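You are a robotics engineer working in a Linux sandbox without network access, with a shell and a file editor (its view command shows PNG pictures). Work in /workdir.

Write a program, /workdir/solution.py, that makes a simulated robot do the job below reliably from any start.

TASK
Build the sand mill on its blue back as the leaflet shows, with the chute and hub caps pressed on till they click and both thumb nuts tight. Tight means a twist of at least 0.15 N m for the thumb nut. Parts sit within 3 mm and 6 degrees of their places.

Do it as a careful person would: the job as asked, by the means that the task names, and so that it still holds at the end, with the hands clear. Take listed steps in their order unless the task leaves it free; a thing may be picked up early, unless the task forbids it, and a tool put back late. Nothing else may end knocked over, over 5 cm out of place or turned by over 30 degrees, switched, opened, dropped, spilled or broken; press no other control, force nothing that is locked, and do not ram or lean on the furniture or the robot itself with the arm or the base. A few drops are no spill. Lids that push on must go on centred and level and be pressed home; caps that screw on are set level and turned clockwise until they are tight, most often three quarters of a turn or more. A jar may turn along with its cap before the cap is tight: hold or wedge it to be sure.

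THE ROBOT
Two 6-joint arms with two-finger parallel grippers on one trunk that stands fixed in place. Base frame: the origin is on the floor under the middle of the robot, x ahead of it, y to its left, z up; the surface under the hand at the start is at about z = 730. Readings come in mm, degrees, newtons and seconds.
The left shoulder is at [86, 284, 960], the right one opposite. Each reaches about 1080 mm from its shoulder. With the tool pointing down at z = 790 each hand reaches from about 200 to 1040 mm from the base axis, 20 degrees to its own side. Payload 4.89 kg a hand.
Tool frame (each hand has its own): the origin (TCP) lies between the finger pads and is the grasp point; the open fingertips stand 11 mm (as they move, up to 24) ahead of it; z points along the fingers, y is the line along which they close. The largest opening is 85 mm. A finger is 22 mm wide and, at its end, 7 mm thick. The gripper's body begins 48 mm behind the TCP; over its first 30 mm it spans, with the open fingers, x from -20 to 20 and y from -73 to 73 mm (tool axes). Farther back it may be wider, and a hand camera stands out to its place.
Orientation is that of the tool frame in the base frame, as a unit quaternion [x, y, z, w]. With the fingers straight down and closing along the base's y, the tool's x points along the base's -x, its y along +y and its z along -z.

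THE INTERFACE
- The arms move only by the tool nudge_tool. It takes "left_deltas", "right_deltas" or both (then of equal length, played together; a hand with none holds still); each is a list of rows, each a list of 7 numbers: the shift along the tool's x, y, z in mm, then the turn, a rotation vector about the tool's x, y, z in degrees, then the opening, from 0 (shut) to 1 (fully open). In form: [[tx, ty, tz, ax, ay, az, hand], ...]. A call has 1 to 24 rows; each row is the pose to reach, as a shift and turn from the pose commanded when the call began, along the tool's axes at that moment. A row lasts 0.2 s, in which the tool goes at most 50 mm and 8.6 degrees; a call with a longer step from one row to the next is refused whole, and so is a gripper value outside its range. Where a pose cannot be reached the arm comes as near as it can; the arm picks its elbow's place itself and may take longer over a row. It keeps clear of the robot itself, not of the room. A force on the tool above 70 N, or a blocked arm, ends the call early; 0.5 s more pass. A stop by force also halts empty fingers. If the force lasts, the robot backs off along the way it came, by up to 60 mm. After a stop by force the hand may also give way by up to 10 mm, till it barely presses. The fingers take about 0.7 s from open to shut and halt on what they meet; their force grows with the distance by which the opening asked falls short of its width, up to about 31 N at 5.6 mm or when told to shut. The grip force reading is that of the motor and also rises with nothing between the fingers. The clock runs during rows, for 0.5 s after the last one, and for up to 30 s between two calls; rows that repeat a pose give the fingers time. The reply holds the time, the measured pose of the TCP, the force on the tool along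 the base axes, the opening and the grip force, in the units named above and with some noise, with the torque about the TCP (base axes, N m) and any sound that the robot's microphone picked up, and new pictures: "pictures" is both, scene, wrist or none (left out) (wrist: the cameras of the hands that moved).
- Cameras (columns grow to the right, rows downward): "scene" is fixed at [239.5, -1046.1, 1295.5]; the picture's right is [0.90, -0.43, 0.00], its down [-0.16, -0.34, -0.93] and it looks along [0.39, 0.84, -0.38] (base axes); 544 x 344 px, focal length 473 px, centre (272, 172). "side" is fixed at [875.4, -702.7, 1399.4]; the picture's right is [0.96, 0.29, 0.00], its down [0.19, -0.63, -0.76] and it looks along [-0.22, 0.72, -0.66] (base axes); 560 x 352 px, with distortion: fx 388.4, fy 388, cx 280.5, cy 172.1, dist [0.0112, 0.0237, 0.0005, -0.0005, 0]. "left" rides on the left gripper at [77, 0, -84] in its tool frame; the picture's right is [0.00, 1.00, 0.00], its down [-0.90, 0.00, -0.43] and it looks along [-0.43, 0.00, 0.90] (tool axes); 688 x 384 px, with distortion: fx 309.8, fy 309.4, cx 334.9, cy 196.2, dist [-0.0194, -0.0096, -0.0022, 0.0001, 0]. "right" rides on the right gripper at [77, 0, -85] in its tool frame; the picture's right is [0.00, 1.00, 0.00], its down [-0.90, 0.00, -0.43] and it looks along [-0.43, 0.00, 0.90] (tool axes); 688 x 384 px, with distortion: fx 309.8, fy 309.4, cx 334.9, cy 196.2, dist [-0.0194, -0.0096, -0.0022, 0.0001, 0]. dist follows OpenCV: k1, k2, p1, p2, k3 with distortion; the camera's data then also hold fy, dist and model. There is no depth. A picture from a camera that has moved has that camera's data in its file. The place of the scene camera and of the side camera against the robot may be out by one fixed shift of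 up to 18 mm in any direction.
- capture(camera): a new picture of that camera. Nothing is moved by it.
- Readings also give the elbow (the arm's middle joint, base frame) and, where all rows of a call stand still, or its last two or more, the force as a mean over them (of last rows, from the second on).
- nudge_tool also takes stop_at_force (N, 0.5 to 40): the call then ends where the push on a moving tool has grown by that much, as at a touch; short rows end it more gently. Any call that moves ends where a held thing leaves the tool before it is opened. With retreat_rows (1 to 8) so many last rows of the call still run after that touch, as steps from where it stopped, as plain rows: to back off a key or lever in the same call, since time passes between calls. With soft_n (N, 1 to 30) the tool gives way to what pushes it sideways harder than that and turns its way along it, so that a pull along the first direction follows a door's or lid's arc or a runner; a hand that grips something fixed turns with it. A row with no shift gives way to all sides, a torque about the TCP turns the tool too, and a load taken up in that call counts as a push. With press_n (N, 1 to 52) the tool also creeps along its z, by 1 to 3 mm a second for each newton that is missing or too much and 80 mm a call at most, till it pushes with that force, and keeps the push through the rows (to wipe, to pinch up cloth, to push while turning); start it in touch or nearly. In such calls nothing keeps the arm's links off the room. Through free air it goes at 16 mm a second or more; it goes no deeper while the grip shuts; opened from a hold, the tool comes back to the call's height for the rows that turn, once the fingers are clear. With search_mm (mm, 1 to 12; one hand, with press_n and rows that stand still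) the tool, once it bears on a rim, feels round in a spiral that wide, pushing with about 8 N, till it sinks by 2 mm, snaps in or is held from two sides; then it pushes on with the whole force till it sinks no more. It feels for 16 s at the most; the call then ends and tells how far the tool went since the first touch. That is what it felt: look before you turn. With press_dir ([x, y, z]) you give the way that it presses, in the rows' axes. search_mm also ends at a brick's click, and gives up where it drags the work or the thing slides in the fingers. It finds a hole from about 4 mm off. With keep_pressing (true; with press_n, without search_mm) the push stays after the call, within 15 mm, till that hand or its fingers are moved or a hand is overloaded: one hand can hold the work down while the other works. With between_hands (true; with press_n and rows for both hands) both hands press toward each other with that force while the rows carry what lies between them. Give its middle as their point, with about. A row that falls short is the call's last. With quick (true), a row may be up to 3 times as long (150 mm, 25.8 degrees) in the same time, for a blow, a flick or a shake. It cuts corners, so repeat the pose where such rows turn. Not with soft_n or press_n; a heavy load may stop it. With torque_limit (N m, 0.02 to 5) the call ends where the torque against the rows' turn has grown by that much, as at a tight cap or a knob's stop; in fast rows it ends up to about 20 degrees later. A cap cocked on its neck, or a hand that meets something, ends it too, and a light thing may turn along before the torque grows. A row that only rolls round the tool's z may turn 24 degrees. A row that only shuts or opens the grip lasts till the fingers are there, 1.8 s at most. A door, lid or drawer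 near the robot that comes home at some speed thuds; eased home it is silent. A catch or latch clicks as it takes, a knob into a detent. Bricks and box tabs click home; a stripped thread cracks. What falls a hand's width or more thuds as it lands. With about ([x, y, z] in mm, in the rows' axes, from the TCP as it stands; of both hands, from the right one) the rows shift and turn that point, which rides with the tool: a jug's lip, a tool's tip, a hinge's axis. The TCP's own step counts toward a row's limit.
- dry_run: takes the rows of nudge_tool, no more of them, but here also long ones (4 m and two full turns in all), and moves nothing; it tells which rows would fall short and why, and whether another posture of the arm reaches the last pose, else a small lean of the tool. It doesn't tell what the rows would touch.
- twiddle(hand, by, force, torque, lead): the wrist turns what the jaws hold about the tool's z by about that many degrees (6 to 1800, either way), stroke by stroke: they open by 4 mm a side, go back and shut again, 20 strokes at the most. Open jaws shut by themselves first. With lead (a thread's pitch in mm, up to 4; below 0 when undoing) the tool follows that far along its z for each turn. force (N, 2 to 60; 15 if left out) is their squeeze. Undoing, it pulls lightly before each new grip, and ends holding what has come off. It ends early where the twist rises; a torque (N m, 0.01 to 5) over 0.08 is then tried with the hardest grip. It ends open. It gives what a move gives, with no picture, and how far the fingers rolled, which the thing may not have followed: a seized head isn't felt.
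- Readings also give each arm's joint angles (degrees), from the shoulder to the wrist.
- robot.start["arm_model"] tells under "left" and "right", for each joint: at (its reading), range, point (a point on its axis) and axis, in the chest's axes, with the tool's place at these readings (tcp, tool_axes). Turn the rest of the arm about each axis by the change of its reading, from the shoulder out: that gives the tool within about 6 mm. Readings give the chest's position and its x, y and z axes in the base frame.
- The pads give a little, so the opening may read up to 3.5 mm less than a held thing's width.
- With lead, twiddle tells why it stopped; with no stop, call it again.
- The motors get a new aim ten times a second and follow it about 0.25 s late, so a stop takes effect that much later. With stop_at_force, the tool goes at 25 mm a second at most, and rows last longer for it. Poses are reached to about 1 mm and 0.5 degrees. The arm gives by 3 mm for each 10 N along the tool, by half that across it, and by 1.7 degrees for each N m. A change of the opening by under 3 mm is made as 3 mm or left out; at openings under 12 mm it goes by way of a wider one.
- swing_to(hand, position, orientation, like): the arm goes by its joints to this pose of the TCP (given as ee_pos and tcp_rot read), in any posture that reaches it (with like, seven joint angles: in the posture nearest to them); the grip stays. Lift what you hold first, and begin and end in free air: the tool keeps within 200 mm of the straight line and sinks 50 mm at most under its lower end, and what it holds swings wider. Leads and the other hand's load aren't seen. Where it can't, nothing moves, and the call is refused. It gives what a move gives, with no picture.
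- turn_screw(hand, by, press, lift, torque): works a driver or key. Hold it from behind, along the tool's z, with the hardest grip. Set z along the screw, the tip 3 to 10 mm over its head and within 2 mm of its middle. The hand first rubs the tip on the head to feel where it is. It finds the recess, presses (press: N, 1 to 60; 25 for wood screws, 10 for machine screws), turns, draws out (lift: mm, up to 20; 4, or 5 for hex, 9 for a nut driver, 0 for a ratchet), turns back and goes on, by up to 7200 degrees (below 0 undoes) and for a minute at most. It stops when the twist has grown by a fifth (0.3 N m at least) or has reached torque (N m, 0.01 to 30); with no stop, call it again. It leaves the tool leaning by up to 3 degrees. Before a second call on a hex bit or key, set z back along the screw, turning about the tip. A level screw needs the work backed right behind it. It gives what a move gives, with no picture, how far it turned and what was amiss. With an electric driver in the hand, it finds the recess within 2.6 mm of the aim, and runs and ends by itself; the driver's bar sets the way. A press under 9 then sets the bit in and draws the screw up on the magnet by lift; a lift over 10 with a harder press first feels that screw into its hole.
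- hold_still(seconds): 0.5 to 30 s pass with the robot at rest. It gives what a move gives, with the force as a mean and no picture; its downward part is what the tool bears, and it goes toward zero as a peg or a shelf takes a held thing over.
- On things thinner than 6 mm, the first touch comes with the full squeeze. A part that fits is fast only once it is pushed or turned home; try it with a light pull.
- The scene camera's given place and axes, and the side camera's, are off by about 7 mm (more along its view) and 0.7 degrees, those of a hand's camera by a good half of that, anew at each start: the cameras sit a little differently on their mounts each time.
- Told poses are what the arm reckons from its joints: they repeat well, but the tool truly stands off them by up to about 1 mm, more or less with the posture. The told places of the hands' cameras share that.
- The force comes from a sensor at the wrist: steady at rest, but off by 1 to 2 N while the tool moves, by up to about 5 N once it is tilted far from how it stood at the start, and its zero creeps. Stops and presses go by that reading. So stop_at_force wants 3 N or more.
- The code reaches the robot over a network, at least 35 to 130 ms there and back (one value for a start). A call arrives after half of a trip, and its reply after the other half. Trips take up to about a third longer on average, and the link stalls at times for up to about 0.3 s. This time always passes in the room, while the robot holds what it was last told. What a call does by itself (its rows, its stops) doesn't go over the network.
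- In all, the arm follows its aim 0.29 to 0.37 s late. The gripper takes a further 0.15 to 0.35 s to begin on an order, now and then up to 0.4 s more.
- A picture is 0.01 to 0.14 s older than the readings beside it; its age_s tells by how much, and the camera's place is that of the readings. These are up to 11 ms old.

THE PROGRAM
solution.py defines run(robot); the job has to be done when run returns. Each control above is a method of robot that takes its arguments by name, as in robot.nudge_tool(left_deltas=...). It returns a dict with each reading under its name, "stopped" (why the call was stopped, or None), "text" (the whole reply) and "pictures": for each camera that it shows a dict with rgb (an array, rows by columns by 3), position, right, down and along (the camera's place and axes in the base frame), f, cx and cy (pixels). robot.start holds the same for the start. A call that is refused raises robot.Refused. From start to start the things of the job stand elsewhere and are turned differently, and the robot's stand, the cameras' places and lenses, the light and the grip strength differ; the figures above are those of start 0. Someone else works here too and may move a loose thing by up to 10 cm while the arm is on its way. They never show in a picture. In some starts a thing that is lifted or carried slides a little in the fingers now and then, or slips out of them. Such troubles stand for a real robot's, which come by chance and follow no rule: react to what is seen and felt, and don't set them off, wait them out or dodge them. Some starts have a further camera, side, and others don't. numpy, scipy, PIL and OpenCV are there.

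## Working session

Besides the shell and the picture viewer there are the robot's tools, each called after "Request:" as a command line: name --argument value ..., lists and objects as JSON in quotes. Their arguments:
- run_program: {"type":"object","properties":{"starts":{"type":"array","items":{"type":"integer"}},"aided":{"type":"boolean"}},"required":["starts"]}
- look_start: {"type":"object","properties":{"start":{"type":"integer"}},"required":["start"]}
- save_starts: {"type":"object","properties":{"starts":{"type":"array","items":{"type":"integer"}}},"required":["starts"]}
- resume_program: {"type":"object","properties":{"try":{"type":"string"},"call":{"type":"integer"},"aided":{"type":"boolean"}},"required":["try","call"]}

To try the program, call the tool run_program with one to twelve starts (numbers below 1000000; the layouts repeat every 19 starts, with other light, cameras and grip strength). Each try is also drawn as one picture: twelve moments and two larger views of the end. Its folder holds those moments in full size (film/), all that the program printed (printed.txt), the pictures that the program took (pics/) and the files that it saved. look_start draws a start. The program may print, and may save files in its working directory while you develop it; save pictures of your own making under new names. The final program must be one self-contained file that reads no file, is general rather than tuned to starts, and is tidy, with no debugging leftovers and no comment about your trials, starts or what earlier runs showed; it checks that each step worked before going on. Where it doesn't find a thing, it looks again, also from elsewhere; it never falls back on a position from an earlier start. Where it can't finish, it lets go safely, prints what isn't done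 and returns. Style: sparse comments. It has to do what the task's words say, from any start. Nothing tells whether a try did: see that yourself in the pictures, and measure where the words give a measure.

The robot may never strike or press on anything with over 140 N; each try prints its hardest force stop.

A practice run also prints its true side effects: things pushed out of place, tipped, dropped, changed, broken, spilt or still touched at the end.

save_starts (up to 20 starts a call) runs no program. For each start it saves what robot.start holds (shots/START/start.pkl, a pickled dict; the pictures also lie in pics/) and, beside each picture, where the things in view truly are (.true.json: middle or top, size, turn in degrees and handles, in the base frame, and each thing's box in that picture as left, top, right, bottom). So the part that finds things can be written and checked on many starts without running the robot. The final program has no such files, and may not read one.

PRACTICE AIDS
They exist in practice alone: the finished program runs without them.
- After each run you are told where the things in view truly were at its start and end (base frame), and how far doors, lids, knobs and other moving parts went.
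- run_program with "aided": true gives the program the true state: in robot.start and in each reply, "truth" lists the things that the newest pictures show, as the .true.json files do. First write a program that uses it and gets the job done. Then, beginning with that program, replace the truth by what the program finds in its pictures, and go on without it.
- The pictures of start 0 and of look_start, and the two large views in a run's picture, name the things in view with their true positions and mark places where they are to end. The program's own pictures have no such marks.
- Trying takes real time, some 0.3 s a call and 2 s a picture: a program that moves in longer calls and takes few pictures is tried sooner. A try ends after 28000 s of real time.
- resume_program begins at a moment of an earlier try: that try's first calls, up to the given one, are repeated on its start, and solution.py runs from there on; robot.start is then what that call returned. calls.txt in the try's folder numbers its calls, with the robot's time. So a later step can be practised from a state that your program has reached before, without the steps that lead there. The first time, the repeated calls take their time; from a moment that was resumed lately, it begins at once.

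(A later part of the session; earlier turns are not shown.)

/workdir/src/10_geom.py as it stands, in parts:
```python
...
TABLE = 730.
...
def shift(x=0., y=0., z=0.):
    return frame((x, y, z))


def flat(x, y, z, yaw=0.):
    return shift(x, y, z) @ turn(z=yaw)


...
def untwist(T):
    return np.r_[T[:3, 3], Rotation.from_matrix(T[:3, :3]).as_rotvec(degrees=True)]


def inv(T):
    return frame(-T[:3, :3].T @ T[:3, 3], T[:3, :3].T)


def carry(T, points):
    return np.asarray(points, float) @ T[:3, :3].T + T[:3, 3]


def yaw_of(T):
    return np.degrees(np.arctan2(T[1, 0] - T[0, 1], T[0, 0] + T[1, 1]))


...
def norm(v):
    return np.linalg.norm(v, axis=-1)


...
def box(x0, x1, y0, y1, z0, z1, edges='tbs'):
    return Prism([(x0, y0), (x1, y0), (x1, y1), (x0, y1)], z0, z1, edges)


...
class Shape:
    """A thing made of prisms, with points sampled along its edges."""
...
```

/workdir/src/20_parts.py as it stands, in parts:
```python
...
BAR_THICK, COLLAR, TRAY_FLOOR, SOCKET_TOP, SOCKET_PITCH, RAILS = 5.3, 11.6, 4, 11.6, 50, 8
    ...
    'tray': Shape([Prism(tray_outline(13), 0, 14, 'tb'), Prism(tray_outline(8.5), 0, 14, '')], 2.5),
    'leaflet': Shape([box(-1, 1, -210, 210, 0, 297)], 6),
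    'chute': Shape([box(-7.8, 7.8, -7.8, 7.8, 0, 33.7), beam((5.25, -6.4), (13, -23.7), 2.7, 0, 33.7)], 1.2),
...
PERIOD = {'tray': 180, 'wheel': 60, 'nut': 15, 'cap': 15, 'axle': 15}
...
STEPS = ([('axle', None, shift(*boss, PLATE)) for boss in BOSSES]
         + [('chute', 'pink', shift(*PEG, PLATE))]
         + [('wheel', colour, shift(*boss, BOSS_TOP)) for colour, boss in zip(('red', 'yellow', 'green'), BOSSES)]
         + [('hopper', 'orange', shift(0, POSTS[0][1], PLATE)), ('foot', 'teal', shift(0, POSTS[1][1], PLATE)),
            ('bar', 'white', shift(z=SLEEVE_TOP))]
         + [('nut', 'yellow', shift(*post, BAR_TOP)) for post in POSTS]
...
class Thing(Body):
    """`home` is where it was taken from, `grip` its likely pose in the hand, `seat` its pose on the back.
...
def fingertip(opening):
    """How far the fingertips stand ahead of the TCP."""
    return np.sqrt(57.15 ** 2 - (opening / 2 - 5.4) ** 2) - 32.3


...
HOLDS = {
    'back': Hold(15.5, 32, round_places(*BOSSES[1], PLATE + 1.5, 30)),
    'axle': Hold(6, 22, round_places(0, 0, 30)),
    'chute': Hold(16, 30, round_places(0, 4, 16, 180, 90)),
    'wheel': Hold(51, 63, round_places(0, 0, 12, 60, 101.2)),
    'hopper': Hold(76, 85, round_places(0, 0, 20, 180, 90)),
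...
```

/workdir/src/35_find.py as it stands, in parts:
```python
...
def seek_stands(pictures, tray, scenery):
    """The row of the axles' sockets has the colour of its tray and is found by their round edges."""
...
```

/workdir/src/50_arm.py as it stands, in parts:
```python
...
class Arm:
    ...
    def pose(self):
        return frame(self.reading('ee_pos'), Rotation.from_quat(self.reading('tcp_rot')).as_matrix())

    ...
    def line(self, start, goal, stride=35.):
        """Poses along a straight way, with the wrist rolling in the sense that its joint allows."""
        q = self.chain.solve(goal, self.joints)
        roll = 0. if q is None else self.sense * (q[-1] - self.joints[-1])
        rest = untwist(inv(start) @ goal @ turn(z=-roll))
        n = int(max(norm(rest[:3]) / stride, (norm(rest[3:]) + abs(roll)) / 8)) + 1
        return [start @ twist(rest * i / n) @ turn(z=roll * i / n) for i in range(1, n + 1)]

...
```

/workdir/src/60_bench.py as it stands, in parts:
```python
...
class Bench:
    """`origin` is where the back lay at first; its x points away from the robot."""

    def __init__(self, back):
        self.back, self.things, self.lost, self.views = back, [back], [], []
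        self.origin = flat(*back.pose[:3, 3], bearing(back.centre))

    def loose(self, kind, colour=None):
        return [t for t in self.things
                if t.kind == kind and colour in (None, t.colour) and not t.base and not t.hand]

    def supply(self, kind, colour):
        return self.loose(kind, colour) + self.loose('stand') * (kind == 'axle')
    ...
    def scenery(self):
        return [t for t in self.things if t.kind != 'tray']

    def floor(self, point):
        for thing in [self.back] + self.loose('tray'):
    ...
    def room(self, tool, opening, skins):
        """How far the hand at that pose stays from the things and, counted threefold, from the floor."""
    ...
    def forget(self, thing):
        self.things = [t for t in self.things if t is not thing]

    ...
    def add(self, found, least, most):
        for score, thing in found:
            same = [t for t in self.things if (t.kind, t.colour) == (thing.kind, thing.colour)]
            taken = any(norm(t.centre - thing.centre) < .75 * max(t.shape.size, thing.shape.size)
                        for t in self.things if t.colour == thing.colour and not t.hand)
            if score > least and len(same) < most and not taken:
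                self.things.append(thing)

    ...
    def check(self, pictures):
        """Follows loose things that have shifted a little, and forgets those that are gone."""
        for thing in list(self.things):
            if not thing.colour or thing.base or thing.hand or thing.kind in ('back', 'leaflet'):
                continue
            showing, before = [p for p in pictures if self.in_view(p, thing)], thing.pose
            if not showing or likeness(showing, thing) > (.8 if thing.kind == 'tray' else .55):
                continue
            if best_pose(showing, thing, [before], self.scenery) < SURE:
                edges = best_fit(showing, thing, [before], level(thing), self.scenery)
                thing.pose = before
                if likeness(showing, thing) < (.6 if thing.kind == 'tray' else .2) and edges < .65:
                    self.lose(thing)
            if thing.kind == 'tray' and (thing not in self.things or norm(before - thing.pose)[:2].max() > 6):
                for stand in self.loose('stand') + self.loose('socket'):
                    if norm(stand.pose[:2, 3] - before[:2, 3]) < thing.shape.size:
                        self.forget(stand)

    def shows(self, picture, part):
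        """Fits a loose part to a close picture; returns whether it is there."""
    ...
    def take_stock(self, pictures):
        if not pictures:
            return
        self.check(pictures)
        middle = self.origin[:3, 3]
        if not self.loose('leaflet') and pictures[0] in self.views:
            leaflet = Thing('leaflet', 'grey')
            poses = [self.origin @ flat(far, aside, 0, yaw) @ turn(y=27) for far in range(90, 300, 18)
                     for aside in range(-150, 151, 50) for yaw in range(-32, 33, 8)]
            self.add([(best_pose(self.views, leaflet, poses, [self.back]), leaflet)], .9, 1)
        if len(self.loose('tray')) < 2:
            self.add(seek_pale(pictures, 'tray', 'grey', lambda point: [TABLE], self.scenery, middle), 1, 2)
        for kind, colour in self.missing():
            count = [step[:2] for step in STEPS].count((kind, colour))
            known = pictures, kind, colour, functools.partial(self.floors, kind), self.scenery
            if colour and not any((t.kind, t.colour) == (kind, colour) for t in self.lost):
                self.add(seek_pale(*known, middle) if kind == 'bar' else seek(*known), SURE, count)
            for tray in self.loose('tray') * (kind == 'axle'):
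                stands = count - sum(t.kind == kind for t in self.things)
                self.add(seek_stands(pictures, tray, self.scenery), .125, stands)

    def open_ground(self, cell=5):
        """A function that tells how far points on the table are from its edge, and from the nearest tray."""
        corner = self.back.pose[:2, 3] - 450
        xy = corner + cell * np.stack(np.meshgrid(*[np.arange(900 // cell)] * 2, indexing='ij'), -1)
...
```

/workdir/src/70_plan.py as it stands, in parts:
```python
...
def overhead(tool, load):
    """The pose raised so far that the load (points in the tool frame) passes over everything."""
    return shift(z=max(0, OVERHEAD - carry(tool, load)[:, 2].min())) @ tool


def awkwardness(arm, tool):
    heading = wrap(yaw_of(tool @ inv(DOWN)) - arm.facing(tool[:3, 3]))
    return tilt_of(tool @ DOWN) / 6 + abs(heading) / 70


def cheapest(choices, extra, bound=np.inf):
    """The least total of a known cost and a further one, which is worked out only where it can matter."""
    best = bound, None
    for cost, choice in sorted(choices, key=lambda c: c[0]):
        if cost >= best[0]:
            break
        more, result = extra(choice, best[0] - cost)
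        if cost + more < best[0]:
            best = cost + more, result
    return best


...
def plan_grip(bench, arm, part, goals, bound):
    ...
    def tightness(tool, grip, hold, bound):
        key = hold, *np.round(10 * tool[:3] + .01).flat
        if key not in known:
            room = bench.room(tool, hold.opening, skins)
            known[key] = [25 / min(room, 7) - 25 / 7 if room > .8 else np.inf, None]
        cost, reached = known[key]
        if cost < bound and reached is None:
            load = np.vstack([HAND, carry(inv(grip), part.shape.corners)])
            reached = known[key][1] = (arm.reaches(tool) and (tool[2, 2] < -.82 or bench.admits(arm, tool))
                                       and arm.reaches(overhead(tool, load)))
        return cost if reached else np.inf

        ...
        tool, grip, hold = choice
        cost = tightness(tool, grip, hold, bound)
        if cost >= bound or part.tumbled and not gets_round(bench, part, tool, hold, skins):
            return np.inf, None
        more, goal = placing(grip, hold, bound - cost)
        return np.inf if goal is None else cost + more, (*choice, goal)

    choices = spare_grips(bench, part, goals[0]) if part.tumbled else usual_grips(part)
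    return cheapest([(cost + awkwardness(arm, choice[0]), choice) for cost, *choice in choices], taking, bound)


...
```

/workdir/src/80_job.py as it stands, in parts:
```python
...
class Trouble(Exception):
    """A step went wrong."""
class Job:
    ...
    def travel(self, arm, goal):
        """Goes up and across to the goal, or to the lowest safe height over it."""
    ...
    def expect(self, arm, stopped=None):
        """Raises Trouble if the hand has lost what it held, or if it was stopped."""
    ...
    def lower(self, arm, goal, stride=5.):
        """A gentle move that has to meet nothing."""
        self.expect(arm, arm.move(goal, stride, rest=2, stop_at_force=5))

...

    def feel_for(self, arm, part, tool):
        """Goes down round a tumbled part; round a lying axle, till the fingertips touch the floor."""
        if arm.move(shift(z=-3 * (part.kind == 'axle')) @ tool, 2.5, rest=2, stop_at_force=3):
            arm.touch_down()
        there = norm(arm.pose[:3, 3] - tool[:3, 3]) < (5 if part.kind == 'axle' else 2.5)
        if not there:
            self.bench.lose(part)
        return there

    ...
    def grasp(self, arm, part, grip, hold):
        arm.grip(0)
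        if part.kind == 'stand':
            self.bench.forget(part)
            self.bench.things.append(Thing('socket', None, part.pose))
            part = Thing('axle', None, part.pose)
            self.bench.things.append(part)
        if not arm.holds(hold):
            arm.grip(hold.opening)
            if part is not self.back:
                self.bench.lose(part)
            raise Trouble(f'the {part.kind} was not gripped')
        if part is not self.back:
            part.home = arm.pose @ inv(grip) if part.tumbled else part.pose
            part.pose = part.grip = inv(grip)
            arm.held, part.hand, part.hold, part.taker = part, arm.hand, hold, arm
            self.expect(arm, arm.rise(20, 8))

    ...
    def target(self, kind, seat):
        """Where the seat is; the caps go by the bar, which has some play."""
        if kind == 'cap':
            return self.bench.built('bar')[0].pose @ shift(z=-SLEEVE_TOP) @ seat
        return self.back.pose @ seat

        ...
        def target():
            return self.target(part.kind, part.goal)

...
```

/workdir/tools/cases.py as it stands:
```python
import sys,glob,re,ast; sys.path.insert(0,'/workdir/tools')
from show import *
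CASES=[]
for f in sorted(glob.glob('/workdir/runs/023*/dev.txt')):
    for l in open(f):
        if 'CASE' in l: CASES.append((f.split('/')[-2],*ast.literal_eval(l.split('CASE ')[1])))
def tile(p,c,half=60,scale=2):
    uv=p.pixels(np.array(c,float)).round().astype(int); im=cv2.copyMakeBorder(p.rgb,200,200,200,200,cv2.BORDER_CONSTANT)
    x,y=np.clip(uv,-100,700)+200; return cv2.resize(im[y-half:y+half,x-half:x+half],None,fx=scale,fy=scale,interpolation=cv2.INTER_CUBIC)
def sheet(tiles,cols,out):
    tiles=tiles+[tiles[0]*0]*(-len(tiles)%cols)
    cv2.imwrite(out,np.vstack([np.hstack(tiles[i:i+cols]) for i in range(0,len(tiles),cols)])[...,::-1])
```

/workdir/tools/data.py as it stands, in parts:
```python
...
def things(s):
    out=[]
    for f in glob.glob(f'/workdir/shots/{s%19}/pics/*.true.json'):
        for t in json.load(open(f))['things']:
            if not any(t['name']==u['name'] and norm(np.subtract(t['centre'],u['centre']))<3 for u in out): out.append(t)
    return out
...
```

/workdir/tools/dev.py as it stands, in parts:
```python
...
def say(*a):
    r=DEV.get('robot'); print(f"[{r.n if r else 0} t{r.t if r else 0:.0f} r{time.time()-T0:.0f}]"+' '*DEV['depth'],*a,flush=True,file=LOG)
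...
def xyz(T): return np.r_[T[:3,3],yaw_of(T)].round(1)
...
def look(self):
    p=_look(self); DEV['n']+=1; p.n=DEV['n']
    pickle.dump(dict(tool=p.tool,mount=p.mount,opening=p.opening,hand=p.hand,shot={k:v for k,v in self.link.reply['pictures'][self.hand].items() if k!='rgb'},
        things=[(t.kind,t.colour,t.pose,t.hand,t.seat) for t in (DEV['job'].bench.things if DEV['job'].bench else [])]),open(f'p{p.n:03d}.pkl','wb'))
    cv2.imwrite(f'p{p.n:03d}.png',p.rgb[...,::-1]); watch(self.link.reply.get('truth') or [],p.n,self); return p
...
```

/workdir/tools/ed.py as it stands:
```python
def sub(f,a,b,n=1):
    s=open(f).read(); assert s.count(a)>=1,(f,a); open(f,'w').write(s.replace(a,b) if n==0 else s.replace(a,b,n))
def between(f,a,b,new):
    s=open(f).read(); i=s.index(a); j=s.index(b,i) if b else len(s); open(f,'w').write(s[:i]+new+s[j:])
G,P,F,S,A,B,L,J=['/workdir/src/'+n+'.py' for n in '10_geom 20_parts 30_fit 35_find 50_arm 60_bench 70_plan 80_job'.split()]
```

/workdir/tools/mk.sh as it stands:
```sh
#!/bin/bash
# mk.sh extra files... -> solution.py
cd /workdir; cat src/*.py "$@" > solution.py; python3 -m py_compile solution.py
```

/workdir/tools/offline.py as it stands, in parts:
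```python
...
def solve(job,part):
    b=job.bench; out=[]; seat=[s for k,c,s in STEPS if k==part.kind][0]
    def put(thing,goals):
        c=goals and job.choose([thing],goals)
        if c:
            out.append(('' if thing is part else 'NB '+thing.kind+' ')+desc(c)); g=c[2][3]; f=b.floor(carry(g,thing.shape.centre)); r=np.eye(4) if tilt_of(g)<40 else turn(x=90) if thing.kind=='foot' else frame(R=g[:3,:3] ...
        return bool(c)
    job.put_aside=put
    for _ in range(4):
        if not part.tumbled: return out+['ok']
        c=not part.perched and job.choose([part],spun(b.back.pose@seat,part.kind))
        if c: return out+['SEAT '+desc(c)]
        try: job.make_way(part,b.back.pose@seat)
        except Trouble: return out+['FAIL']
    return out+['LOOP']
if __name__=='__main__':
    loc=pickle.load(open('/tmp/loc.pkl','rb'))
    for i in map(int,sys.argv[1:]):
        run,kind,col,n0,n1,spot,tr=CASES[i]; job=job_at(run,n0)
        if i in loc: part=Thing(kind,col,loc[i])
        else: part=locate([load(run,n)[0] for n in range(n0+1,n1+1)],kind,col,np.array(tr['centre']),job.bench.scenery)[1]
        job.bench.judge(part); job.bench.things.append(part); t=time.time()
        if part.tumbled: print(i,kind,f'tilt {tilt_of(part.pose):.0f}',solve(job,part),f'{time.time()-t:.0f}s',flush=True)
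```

View /workdir/v/s.png

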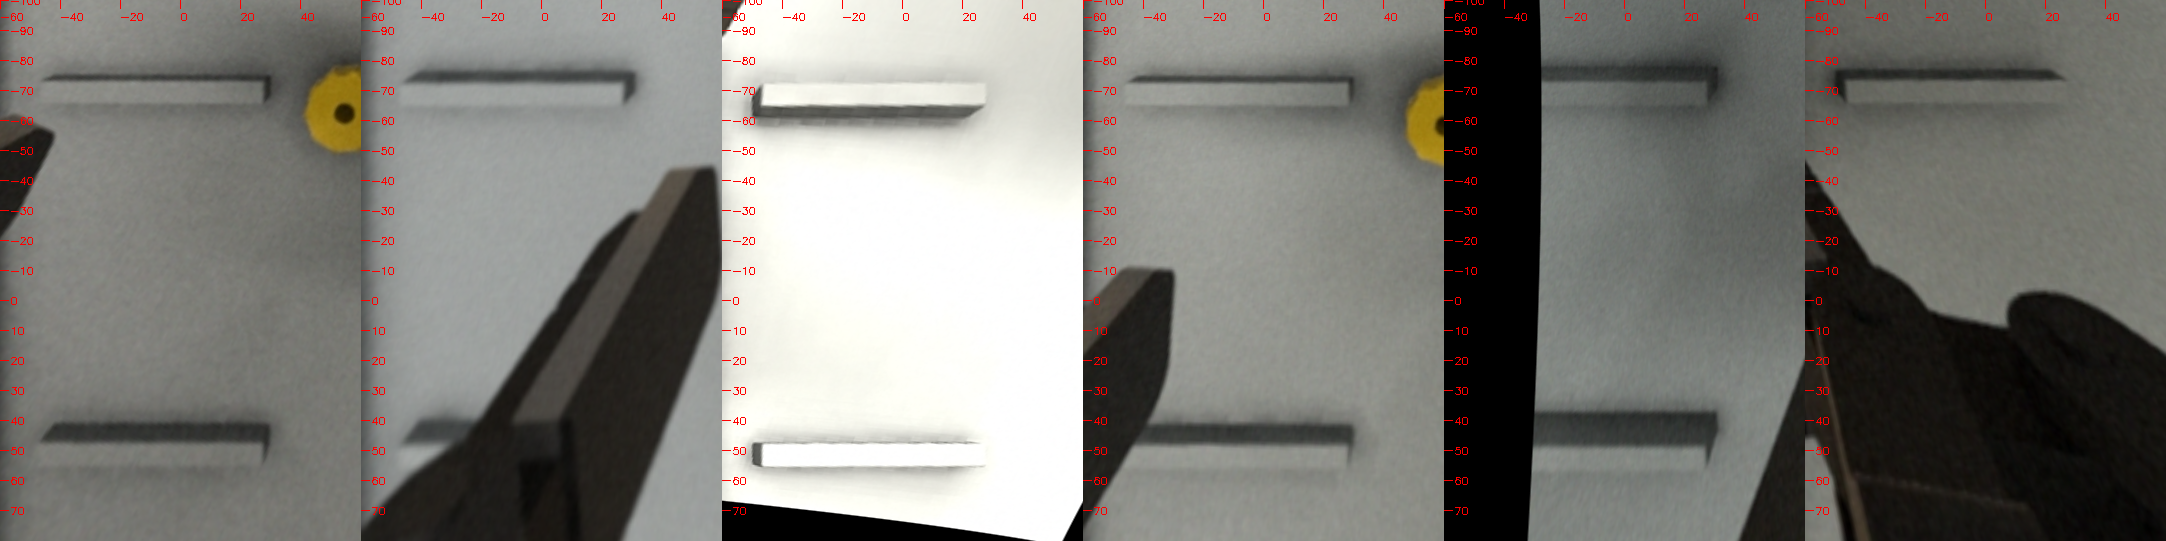

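```bash
cd /workdir && cat > /tmp/e.py <<'E'
exec(open('/workdir/tools/ed.py').read())
sub(P,"""    'leaflet': Shape(""","""    'rails': Shape([box(-48, 28.5, y - 5, y + 5, 0, RAILS) for y in (-69, 51)], 2.5),
    'leaflet': Shape(""")
sub(B,"""    \"\"\"`origin` is where the back lay at first; its x points away from the robot.\"\"\"
""","""    \"\"\"`origin` is where the back lay at first; its x points away from the robot.

    `lost` holds the parts to be looked for, `tried` the places of the fingertips in grips that came to nothing.\"\"\"
""")
sub(B,"self.back, self.things, self.lost, self.views = back, [back], [], []","self.back, self.things, self.lost, self.views, self.tried = back, [back], [], [], []")
sub(B,"if t.kind != 'tray']\n\n    def floor","if t.kind not in ('tray', 'rails')]\n\n    def floor")
sub(B,"""                for stand in self.loose('stand') + self.loose('socket'):
                    if norm(stand.pose[:2, 3] - before[:2, 3]) < thing.shape.size:
                        self.forget(stand)
""","""                for fitting in self.loose('stand') + self.loose('socket') + self.loose('rails'):
                    if norm(fitting.pose[:2, 3] - before[:2, 3]) < thing.shape.size:
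                        self.forget(fitting)
""")
sub(B,"""                self.add(seek_stands(pictures, tray, self.scenery), .125, stands)
""","""                self.add(seek_stands(pictures, tray, self.scenery), .125, stands)
        for bar in self.loose('bar'):
            if not (self.loose('rails') or bar.tumbled) and bar.pose[2, 3] > TABLE + TRAY_FLOOR + RAILS / 2:
                self.things.append(Thing('rails', None, flat(*bar.pose[:2, 3], TABLE + TRAY_FLOOR, yaw_of(bar.pose))))
""")
sub(L,"""def cheapest(""","""def fingertips(tool, opening):
    return carry(tool, [(0, side * (opening / 2 + 4), fingertip(opening)) for side in (1, -1)])


def shyness(bench, tool, hold):
    \"\"\"A cost for putting the fingertips where a grip has just failed.\"\"\"
    return 12 * np.sqrt(sum(max(0, 1 - norm(fingertips(tool, hold.opening) - tip).min() / 20) for tip in bench.tried))


def cheapest(""")
sub(L,"            room = bench.room(tool, hold.opening, skins)\n","            room = min(bench.room(tool, opening, skins) for opening in (hold.opening, hold.width))\n")
sub(L,"""    return cheapest([(cost + awkwardness(arm, choice[0]), choice) for cost, *choice in choices], taking, bound)
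""","""    return cheapest([(cost + awkwardness(arm, tool) + shyness(bench, tool, hold), (tool, grip, hold))
                     for cost, tool, grip, hold in choices], taking, bound)
""")
between(J,"""        if part.tumbled:
            return self.feel_for(arm, part, tool)""","    def feel_for",'''        if not part.tumbled:
            if not self.bench.shows(arm.look(), part):
                part.pose = planned
                return False
            moved = untwist(inv(planned) @ part.pose)
            if norm(moved[:3]) > 3 or norm(moved[3:]) > 3 and part.kind in ('wheel', *HOLDS.keys() - PERIOD):
                return False
            tool = shift(*part.centre - carry(planned, part.shape.centre)) @ tool
        self.bench.tried += list(fingertips(tool, opening))
        if part.tumbled:
            return self.feel_for(arm, part, tool)
        self.lower(arm, tool)
        return norm(arm.pose[:3, 3] - tool[:3, 3]) < 1.8

''')
sub(J,"""            raise Trouble(f'the {part.kind} was not gripped')
        if part is not self.back:
""","""            raise Trouble(f'the {part.kind} was not gripped')
        self.bench.tried = []
        if part is not self.back:
""")
E
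python3 /tmp/e.py && cat > tools/drop.py <<'E'

# dev: open the fingers on the way to the seat, to practise the recovery
DEV.setdefault('pdrop',.4); DEV['dropped']=set()
_ins=Job.insert
def insert(self,arm,doubtful):
    n=len(STEPS)-len(self.todo); part=arm.held
    rng=np.random.default_rng([int(abs(self.bench.origin[0,3])*10),n,DEV.get('seed',0)])
    p=DEV['pdrop'].get(part.kind,0) if isinstance(DEV['pdrop'],dict) else DEV['pdrop']
    if n not in DEV['dropped'] and rng.random()<p:
        DEV['dropped'].add(n)
        goal=overhead(self.target(part.kind,part.goal)@inv(part.pose),arm.load)
        self.travel(arm,arm.aim); way=arm.line(arm.aim,goal,10)
        k=max(1,int(len(way)*rng.uniform(0,DEV.get('far',.75))))
        self.travel(arm,way[k-1]); say('DROP',part.kind,xyz(arm.pose@part.pose))
        arm.grip(min(85,arm.opening+14)); arm.grip(0); self.expect(arm)
    return _ins(self,arm,doubtful)
Job.insert=insert
if DEV.get('nonuts',True):
    Job.run_down=lambda self,nut: None
    Job.tighten=lambda self,nut: None
E
sed -i 's/if who not in(.best_pose.,.best_fit.):/if who not in("best_pose","best_fit","locate"):/' tools/dev.py
tools/mk.sh tools/dev.py tools/drop.py && python3 tools/offline.py 0 7 20 2>&1 | tail -8
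```

```text
0 cap tilt 86 ['l w21.6 lean 20>66 to tilt 0', 'ok'] 1s
7 bar tilt 4 ['SEAT r w14.8 lean 2>4 to tilt 0'] 0s
```

Request:
run_program --starts '[209,210,215,216]' --aided true

```text
start 209: the program ran to its end; ended at 1080 s after 585 calls; force stops 0; side effects: none; picture: runs/026_start209/film.png
truly, at the start (base frame, mm): sand mill back middle [760.0, 83.0, 762.0], turned -91.0 degrees; cross bar middle [748.0, -209.0, 748.0], turned -88.0 degrees; steel axle middle [677.0, 389.0, 760.0], turned -90.0 degrees; red paddle wheel middle [866.0, 279.0, 749.0], turned 28.0 degrees; steel axle middle [677.0, 339.0, 760.0], turned -90.0 degrees; yellow paddle wheel middle [850.0, 390.0, 749.0], turned -73.0 degrees; steel axle middle [677.0, 289.0, 760.0], turned -90.0 degrees; green paddle wheel middle [770.0, 302.0, 749.0], turned -159.0 degrees; sand hopper middle [980.0, -258.0, 750.0], turned -105.0 degrees; mill foot middle [764.0, -327.0, 754.0], turned -88.0 degrees; hub cap middle [770.0, 368.0, 740.0], turned 41.0 degrees; hub cap middle [789.0, 214.0, 740.0], turned 76.0 degrees; hub cap middle [689.0, 257.0, 740.0], turned -56.0 degrees; sand chute middle [702.0, -367.0, 751.0], turned -88.0 degrees; thumb nut middle [699.0, -279.0, 741.0], turned -121.0 degrees; thumb nut middle [657.0, -358.0, 741.0], turned -88.0 degrees
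truly, at the end (base frame, mm): sand mill back middle [718.0, -17.0, 762.0], turned -93.0 degrees; cross bar middle [710.0, -8.0, 782.0], turned -93.0 degrees; red paddle wheel middle [755.0, -31.0, 758.0], turned 27.0 degrees; yellow paddle wheel middle [705.0, -2.0, 758.0], turned -78.0 degrees; green paddle wheel middle [652.0, -25.0, 758.0], turned -168.0 degrees; sand hopper middle [816.0, -22.0, 755.0], turned -93.0 degrees; mill foot middle [609.0, -11.0, 755.0], turned -93.0 degrees; hub cap middle [756.0, -32.0, 787.0], turned 9.0 degrees; hub cap middle [652.0, -27.0, 786.0], turned -99.0 degrees; hub cap middle [706.0, -3.0, 788.0], turned -50.0 degrees; sand chute middle [756.0, 14.0, 752.0], turned -93.0 degrees; thumb nut middle [614.0, 20.0, 795.0], turned 26.0 degrees; thumb nut middle [808.0, 10.0, 795.0], turned -69.0 degrees; hopper tray middle [752.0, -282.0, 737.0], turned -88.0 degrees; wheel tray middle [772.0, 314.0, 738.0], turned -90.0 degrees
Trying again: the wheel slipped out of the hand.
Trying again: the bar slipped out of the hand.
Trying again: the nut slipped out of the hand.
Trying again: the cap slipped out of the hand.
END 0 left; t 1080 real 1450

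start 210: the program ran to its end; ended at 1142 s after 549 calls; force stops 0; side effects: none; picture: runs/026_start210/film.png
truly, at the start (base frame, mm): sand mill back middle [732.0, 129.0, 762.0], turned 73.0 degrees; cross bar middle [761.0, -145.0, 748.0], turned -73.0 degrees; steel axle middle [673.0, 441.0, 760.0], turned -90.0 degrees; red paddle wheel middle [843.0, 291.0, 749.0], turned -90.0 degrees; steel axle middle [673.0, 391.0, 760.0], turned -90.0 degrees; yellow paddle wheel middle [846.0, 441.0, 749.0], turned -73.0 degrees; steel axle middle [673.0, 341.0, 760.0], turned -90.0 degrees; green paddle wheel middle [841.0, 365.0, 749.0], turned -179.0 degrees; sand hopper middle [883.0, -204.0, 754.0], turned 113.0 degrees; mill foot middle [807.0, -255.0, 754.0], turned -73.0 degrees; hub cap middle [766.0, 439.0, 740.0], turned 136.0 degrees; hub cap middle [775.0, 262.0, 740.0], turned -161.0 degrees; hub cap middle [717.0, 291.0, 740.0], turned 81.0 degrees; sand chute middle [757.0, -310.0, 751.0], turned -73.0 degrees; thumb nut middle [756.0, -224.0, 741.0], turned 9.0 degrees; thumb nut middle [711.0, -313.0, 741.0], turned -73.0 degrees
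truly, at the end (base frame, mm): sand mill back middle [731.0, 82.0, 762.0], turned 44.0 degrees; cross bar middle [761.0, -142.0, 748.0], turned -76.0 degrees; steel axle middle [786.0, 43.0, 761.0], turned -109.0 degrees; red paddle wheel middle [714.0, 117.0, 758.0], turned 74.0 degrees; steel axle middle [713.0, 117.0, 761.0], turned -121.0 degrees; yellow paddle wheel middle [731.0, 62.0, 758.0], turned -120.0 degrees; steel axle middle [731.0, 62.0, 761.0], turned -121.0 degrees; green paddle wheel middle [785.0, 43.0, 758.0], turned 163.0 degrees; sand hopper middle [664.0, 151.0, 755.0], turned 44.0 degrees; mill foot middle [805.0, -95.0, 753.0], turned 18.0 degrees; hub cap middle [766.0, 439.0, 740.0], turned 136.0 degrees; hub cap middle [775.0, 262.0, 740.0], turned -161.0 degrees; hub cap middle [717.0, 291.0, 740.0], turned 81.0 degrees; sand chute middle [683.0, 84.0, 752.0], turned 43.0 degrees; thumb nut middle [756.0, -224.0, 741.0], turned 9.0 degrees; thumb nut middle [711.0, -313.0, 741.0], turned -73.0 degrees
Trying again: the axle slipped out of the hand.
Trying again: the axle slipped out of the hand.
Trying again: the wheel slipped out of the hand.
Trying again: the wheel slipped out of the hand.
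Trying again: the foot slipped out of the hand.
EXC (tool, *_) = choice
               ^^^^^^^^^^
TypeError: cannot unpack non-iterable NoneType object

END 7 left; t 1142 real 1464

start 215: the program ran to its end; ended at 3365 s after 1310 calls; force stops 0; side effects: none; picture: runs/026_start215/film.png
truly, at the start (base frame, mm): sand mill back middle [769.0, 95.0, 762.0], turned 109.0 degrees; cross bar middle [751.0, -143.0, 748.0], turned -85.0 degrees; steel axle middle [673.0, 441.0, 760.0], turned -90.0 degrees; red paddle wheel middle [1002.0, 478.0, 745.0], turned -88.0 degrees; steel axle middle [673.0, 391.0, 760.0], turned -90.0 degrees; yellow paddle wheel middle [854.0, 466.0, 749.0], turned 133.0 degrees; steel axle middle [673.0, 341.0, 760.0], turned -90.0 degrees; green paddle wheel middle [830.0, 384.0, 749.0], turned -15.0 degrees; sand hopper middle [842.0, -258.0, 754.0], turned -85.0 degrees; mill foot middle [771.0, -260.0, 754.0], turned -85.0 degrees; hub cap middle [649.0, 472.0, 740.0], turned -157.0 degrees; hub cap middle [774.0, 258.0, 740.0], turned -123.0 degrees; hub cap middle [727.0, 332.0, 740.0], turned 44.0 degrees; sand chute middle [711.0, -302.0, 751.0], turned -85.0 degrees; thumb nut middle [674.0, -220.0, 741.0], turned 81.0 degrees; thumb nut middle [665.0, -295.0, 741.0], turned -85.0 degrees
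truly, at the end (base frame, mm): sand mill back middle [757.0, 84.0, 762.0], turned 38.0 degrees; cross bar middle [751.0, -143.0, 748.0], turned -85.0 degrees; steel axle middle [700.0, 315.0, 760.0], turned -98.0 degrees; red paddle wheel middle [1002.0, 478.0, 745.0], turned -88.0 degrees; steel axle middle [743.0, 121.0, 761.0], turned -112.0 degrees; yellow paddle wheel middle [854.0, 466.0, 749.0], turned 133.0 degrees; steel axle middle [755.0, 64.0, 761.0], turned -96.0 degrees; green paddle wheel middle [830.0, 384.0, 749.0], turned -15.0 degrees; sand hopper middle [842.0, -258.0, 754.0], turned -85.0 degrees; mill foot middle [771.0, -260.0, 754.0], turned -85.0 degrees; hub cap middle [649.0, 472.0, 740.0], turned -157.0 degrees; hub cap middle [774.0, 258.0, 740.0], turned -123.0 degrees; hub cap middle [727.0, 332.0, 740.0], turned 44.0 degrees; sand chute middle [711.0, -302.0, 751.0], turned -85.0 degrees; thumb nut middle [674.0, -220.0, 741.0], turned 81.0 degrees; thumb nut middle [665.0, -295.0, 741.0], turned -85.0 degrees
Trying again: the axle slipped out of the hand.
Trying again: the axle was not found.
Trying again: the axle was not found.
Trying again: the axle was not found.
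Trying again: the axle was not found.
Trying again: the axle was not found.
Trying again: the axle was not found.
Trying again: the axle was not found.
Gave up: the axle was not found. Not done: axle, chute, wheel, wheel, wheel, hopper, foot, bar, nut, nut, cap,
END 13 left; t 3365 real 4274

start 216: the program ran to its end; ended at 771 s after 368 calls; force stops 0; side effects: none; picture: runs/026_start216/film.png
truly, at the start (base frame, mm): sand mill back middle [907.0, 136.0, 762.0], turned 101.0 degrees; cross bar middle [864.0, -103.0, 748.0], turned -92.0 degrees; steel axle middle [773.0, 491.0, 760.0], turned -90.0 degrees; red paddle wheel middle [1057.0, 454.0, 745.0], turned -116.0 degrees; steel axle middle [773.0, 441.0, 760.0], turned -90.0 degrees; yellow paddle wheel middle [900.0, 506.0, 749.0], turned 99.0 degrees; steel axle middle [773.0, 391.0, 760.0], turned -90.0 degrees; green paddle wheel middle [908.0, 416.0, 749.0], turned -56.0 degrees; sand hopper middle [949.0, -258.0, 754.0], turned 82.0 degrees; mill foot middle [871.0, -222.0, 754.0], turned -92.0 degrees; hub cap middle [830.0, 390.0, 740.0], turned 119.0 degrees; hub cap middle [888.0, 339.0, 740.0], turned -90.0 degrees; hub cap middle [782.0, 249.0, 736.0], turned 99.0 degrees; sand chute middle [806.0, -257.0, 751.0], turned -92.0 degrees; thumb nut middle [820.0, 19.0, 737.0], turned 10.0 degrees; thumb nut middle [761.0, -244.0, 741.0], turned -92.0 degrees
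truly, at the end (base frame, mm): sand mill back middle [751.0, 101.0, 762.0], turned 11.0 degrees; cross bar middle [863.0, -104.0, 748.0], turned -91.0 degrees; steel axle middle [776.0, 39.0, 761.0], turned -124.0 degrees; red paddle wheel middle [756.0, 140.0, 758.0], turned -109.0 degrees; steel axle middle [755.0, 141.0, 761.0], turned -109.0 degrees; yellow paddle wheel middle [740.0, 85.0, 758.0], turned -49.0 degrees; steel axle middle [740.0, 85.0, 761.0], turned -124.0 degrees; green paddle wheel middle [775.0, 38.0, 758.0], turned -64.0 degrees; sand hopper middle [733.0, 196.0, 755.0], turned 11.0 degrees; mill foot middle [826.0, -103.0, 753.0], turned -51.0 degrees; hub cap middle [830.0, 390.0, 740.0], turned 119.0 degrees; hub cap middle [888.0, 339.0, 740.0], turned -90.0 degrees; hub cap middle [782.0, 249.0, 736.0], turned 99.0 degrees; sand chute middle [712.0, 130.0, 752.0], turned 11.0 degrees; thumb nut middle [846.0, 226.0, 737.0], turned 21.0 degrees; thumb nut middle [761.0, -244.0, 741.0], turned -92.0 degrees
Trying again: the wheel slipped out of the hand.
Trying again: the wheel slipped out of the hand.
Trying again: the foot slipped out of the hand.
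Trying again: the foot cannot be taken to its place.
Trying again: the foot cannot be taken to its place.
Trying again: the foot cannot be taken to its place.
Trying again: the foot cannot be taken to its place.
Trying again: the foot cannot be taken to its place.
Trying again: the foot cannot be taken to its place.
Gave up: the foot cannot be taken to its place. Not done: foot, bar, nut, nut, cap, cap, cap.
END 7 left; t 770 real 994
```

```bash
cd /workdir; for s in 209 210 216; do echo == $s; grep "DROP\|locate\|PRINT\|make_way\|set_down\|feel_for\|gauge\|STEP" runs/026_start$s/dev.txt | grep -v "fit loc" | cut -c1-140 | awk '/STEP/{s=$0;next} {if(s&&/DROP/)print s; s=""; print}' | head -60; done
```

```text
== 209
[135 t246 r312] STEP 4 wheel red
[147 t269 r338] DROP wheel [856.8 251.9 815.9  21.9]
[149 t273 r341] PRINT Trying again: the wheel slipped out of the hand.
[164 t301 r372]   locate 1.14 wheel [855.6 251.3 749.6] tilt 0
[183 t337 r416]   locate 1.16 wheel [852.9 317.  749.7] tilt 0
[307 t551 r700] PRINT Trying again: the bar slipped out of the hand.
[322 t581 r742]   locate 1.28 bar [ 755.4 -210.6  748.5] tilt 1
[344 t623 r802] STEP 10 nut yellow
[355 t642 r820] DROP nut [ 675.5 -312.1  814.8   14.7]
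[357 t646 r822] PRINT Trying again: the nut slipped out of the hand.
[372 t674 r853]   locate 1.24 nut [ 674.7 -312.6  741.9] tilt 0
[469 t836 r1138] STEP 14 cap purple
[480 t857 r1161] DROP cap [779.3 196.5 814.9  46.5]
[482 t861 r1164] PRINT Trying again: the cap slipped out of the hand.
[497 t889 r1190]   locate 1.34 cap [771.3 229.5 740.9] tilt 180
[497 t889 r1190] make_way cap[771.3 229.6 746.2 127.6] [651.2 -26.1 782.3 -92.9]
[500 t915 r1217]    feel_for r cap[771.3 229.6 746.2 127.6] [764.5 224.3 761.3  37.2]
[503 t921 r1222]   set_down r [ 723.5 -346.7  750.8  180. ]
[522 t960 r1267]   locate 1.15 cap [ 718.1 -341.3  744.9] tilt 90
[522 t960 r1267] make_way cap[ 723.4 -341.3  744.9   -0. ] [651.2 -26.1 782.3 -92.9]
[524 t970 r1277]    feel_for r cap[ 723.4 -341.3  744.9   -0. ] [ 709.3 -341.3  762.3   -0. ]
[527 t977 r1286]   set_down r [ 748.3 -256.7  740.   120. ]
[547 t1020 r1349]   locate 1.23 cap [ 748.3 -256.7  739.6] tilt 0
[585 t1080 r1450] PRINT END 0 left; t 1080 real 1450
== 210
[43 t91 r134] STEP 0 axle None
[54 t110 r153] DROP axle [685.1 342.  814.7  80.2]
[56 t113 r156] PRINT Trying again: the axle slipped out of the hand.
[71 t160 r218]   locate 0.82 axle [663.4 182.8 733. ] tilt 90
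[78 t178 r237]   locate 0.81 axle [705.4 184.1 733. ] tilt 90
[85 t196 r257]   locate 0.42 axle [567.7 269.4 733. ] tilt 90
[92 t215 r278]   locate 0.55 axle [661.1 238.8 737. ] tilt 90
[127 t294 r376]   locate 0.83 axle [662.9 183.3 733. ] tilt 90
[134 t313 r396]   locate 0.79 axle [704.3 184.7 733. ] tilt 90
[141 t331 r416]   locate 0.83 axle [704.3 184.4 733. ] tilt 90
[148 t350 r436]   locate 0.81 axle [635.4 156.4 733. ] tilt 90
[216 t489 r627]   locate 0.57 axle [793.7 -24.4 737. ] tilt 90
[224 t510 r651]   locate 1.07 axle [706.  321.2 737. ] tilt 90
[226 t522 r659]  feel_for l axle[724.6 303.3 737.  -44. ] [692.  334.8 761.4 -44. ]
[234 t535 r683] DROP axle [736.  278.2 819.1 -25.7]
[236 t538 r686] PRINT Trying again: the axle slipped out of the hand.
[251 t584 r751]   locate 1.02 axle [680.3 309.1 737. ] tilt 90
[253 t596 r762]  feel_for l axle[700.  292.5 737.  -40. ] [673.  315.2 761.4 -40. ]
[262 t612 r796] gauge l
[324 t705 r918] STEP 4 wheel red
[336 t729 r951] DROP wheel [801.7 235.3 815.4  63.1]
[338 t733 r955] PRINT Trying again: the wheel slipped out of the hand.
[353 t760 r991]   locate 1.20 wheel [800.8 222.  754.8] tilt 24
[353 t760 r991] make_way wheel[800.9 228.1 741.2 -58.2] [713.1 117.5 743.   43.5]
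[355 t770 r1001]    feel_for l wheel[800.9 228.1 741.2 -58.2] [ 801.9  208.7  772.6 -107.8]
[358 t778 r1009]   set_down l [760.6 351.7 740.   78.8]
[377 t815 r1057]   locate 1.19 wheel [760.7 351.3 749.5] tilt 0
[399 t854 r1104] STEP 5 wheel yellow
[410 t872 r1124] DROP wheel [825.2 374.  815.2 -24.1]
[412 t875 r1128] PRINT Trying again: the wheel slipped out of the hand.
[427 t902 r1158]   locate 1.30 wheel [804.  392.6 758. ] tilt 98
[427 t902 r1158] make_way wheel[ 818.   388.1  760.  -177. ] [730.4  61.8 743.   44.2]
[429 t916 r1169]    feel_for l wheel[ 818.   388.1  760.  -177. ] [786.6 398.6 768.4 -25.4]
[433 t926 r1180]   set_down l [670.7 -38.4 736.  -41.2]
[453 t971 r1228]   locate 1.36 wheel [671.7 -37.  745. ] tilt 0
[521 t1091 r1400] STEP 8 foot teal
[532 t1111 r1420] DROP foot [806.6 -79.4 814.8   3.2]
[534 t1115 r1422] PRINT Trying again: the foot slipped out of the hand.
[549 t1142 r1455]   locate 1.31 foot [805.5 -94.5 753.2] tilt 83
[549 t1142 r1455] make_way foot[799.4 -74.8 754.2  17.3] [804.1   4.7 735.   43.6]
    self.make_way(parts[0], target)
  File "solution.py", line 2060, in make_way
[549 t1142 r1464] PRINT EXC (tool, *_) = choice
[549 t1142 r1464] PRINT END 7 left; t 1142 real 1464
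== 216
[38 t85 r120]   set_down l [846.3 224.3 730.   30. ]
[153 t280 r359] STEP 4 wheel red
[165 t308 r391] DROP wheel [1050.2  445.3  815.     4.1]
[167 t312 r394] PRINT Trying again: the wheel slipped out of the hand.
[182 t339 r425]   locate 1.29 wheel [1052.5  452.2  745.9] tilt 0
[226 t418 r534] STEP 6 wheel green
[237 t439 r561] DROP wheel [811.2 140.6 815.7  -1.5]
[239 t443 r564] PRINT Trying again: the wheel slipped out of the hand.
[254 t469 r594]   locate 1.23 wheel [812.4 141.6 748.7] tilt 7
[254 t469 r594] make_way wheel[810.6 141.1 734.   -2.8] [774.8  37.2 743.   11.3]
[256 t481 r604]    feel_for l wheel[810.6 141.1 734.   -2.8] [819.1 140.7 770.  158.7]
[259 t488 r610]   set_down l [900.1 429.5 740.   78.8]
[278 t524 r654]   locate 1.22 wheel [900.  429.5 749.6] tilt 0
[324 t607 r760] STEP 8 foot teal
[335 t626 r784] DROP foot [ 823.6 -105.1  814.9  -37.9]
[337 t630 r788] PRINT Trying again: the foot slipped out of the hand.
[352 t657 r816]   locate 1.28 foot [ 826.4 -103.5  753.1] tilt 107
[352 t657 r816] make_way foot[ 811.6 -114.3  743.6  -48.1] [771.9  -4.1 735.   11.1]
[352 t657 r830] PRINT Trying again: the foot cannot be taken to its place.
[354 t677 r842] make_way foot[ 811.6 -114.3  743.6  -48.1] [771.9  -4.1 735.   11.1]
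[354 t677 r858] PRINT Trying again: the foot cannot be taken to its place.
[356 t692 r869] make_way foot[ 811.6 -114.3  743.6  -48.1] [771.9  -4.1 735.   11.1]
[356 t692 r882] PRINT Trying again: the foot cannot be taken to its place.
[358 t707 r891] make_way foot[ 811.6 -114.3  743.6  -48.1] [771.9  -4.1 735.   11.1]
[358 t707 r904] PRINT Trying again: the foot cannot be taken to its place.
[360 t722 r918] make_way foot[ 811.6 -114.3  743.6  -48.1] [771.9  -4.1 735.   11.1]
[360 t722 r930] PRINT Trying again: the foot cannot be taken to its place.
[362 t737 r942] make_way foot[ 811.6 -114.3  743.6  -48.1] [771.9  -4.1 735.   11.1]
[362 t737 r954] PRINT Trying again: the foot cannot be taken to its place.
[364 t750 r964] make_way foot[ 811.6 -114.3  743.6  -48.1] [771.9  -4.1 735.   11.1]
[364 t750 r977] PRINT Gave up: the foot cannot be taken to its place. Not done: foot, bar, nut, nut, cap, cap, cap.
[368 t770 r994] PRINT END 7 left; t 770 real 994
```

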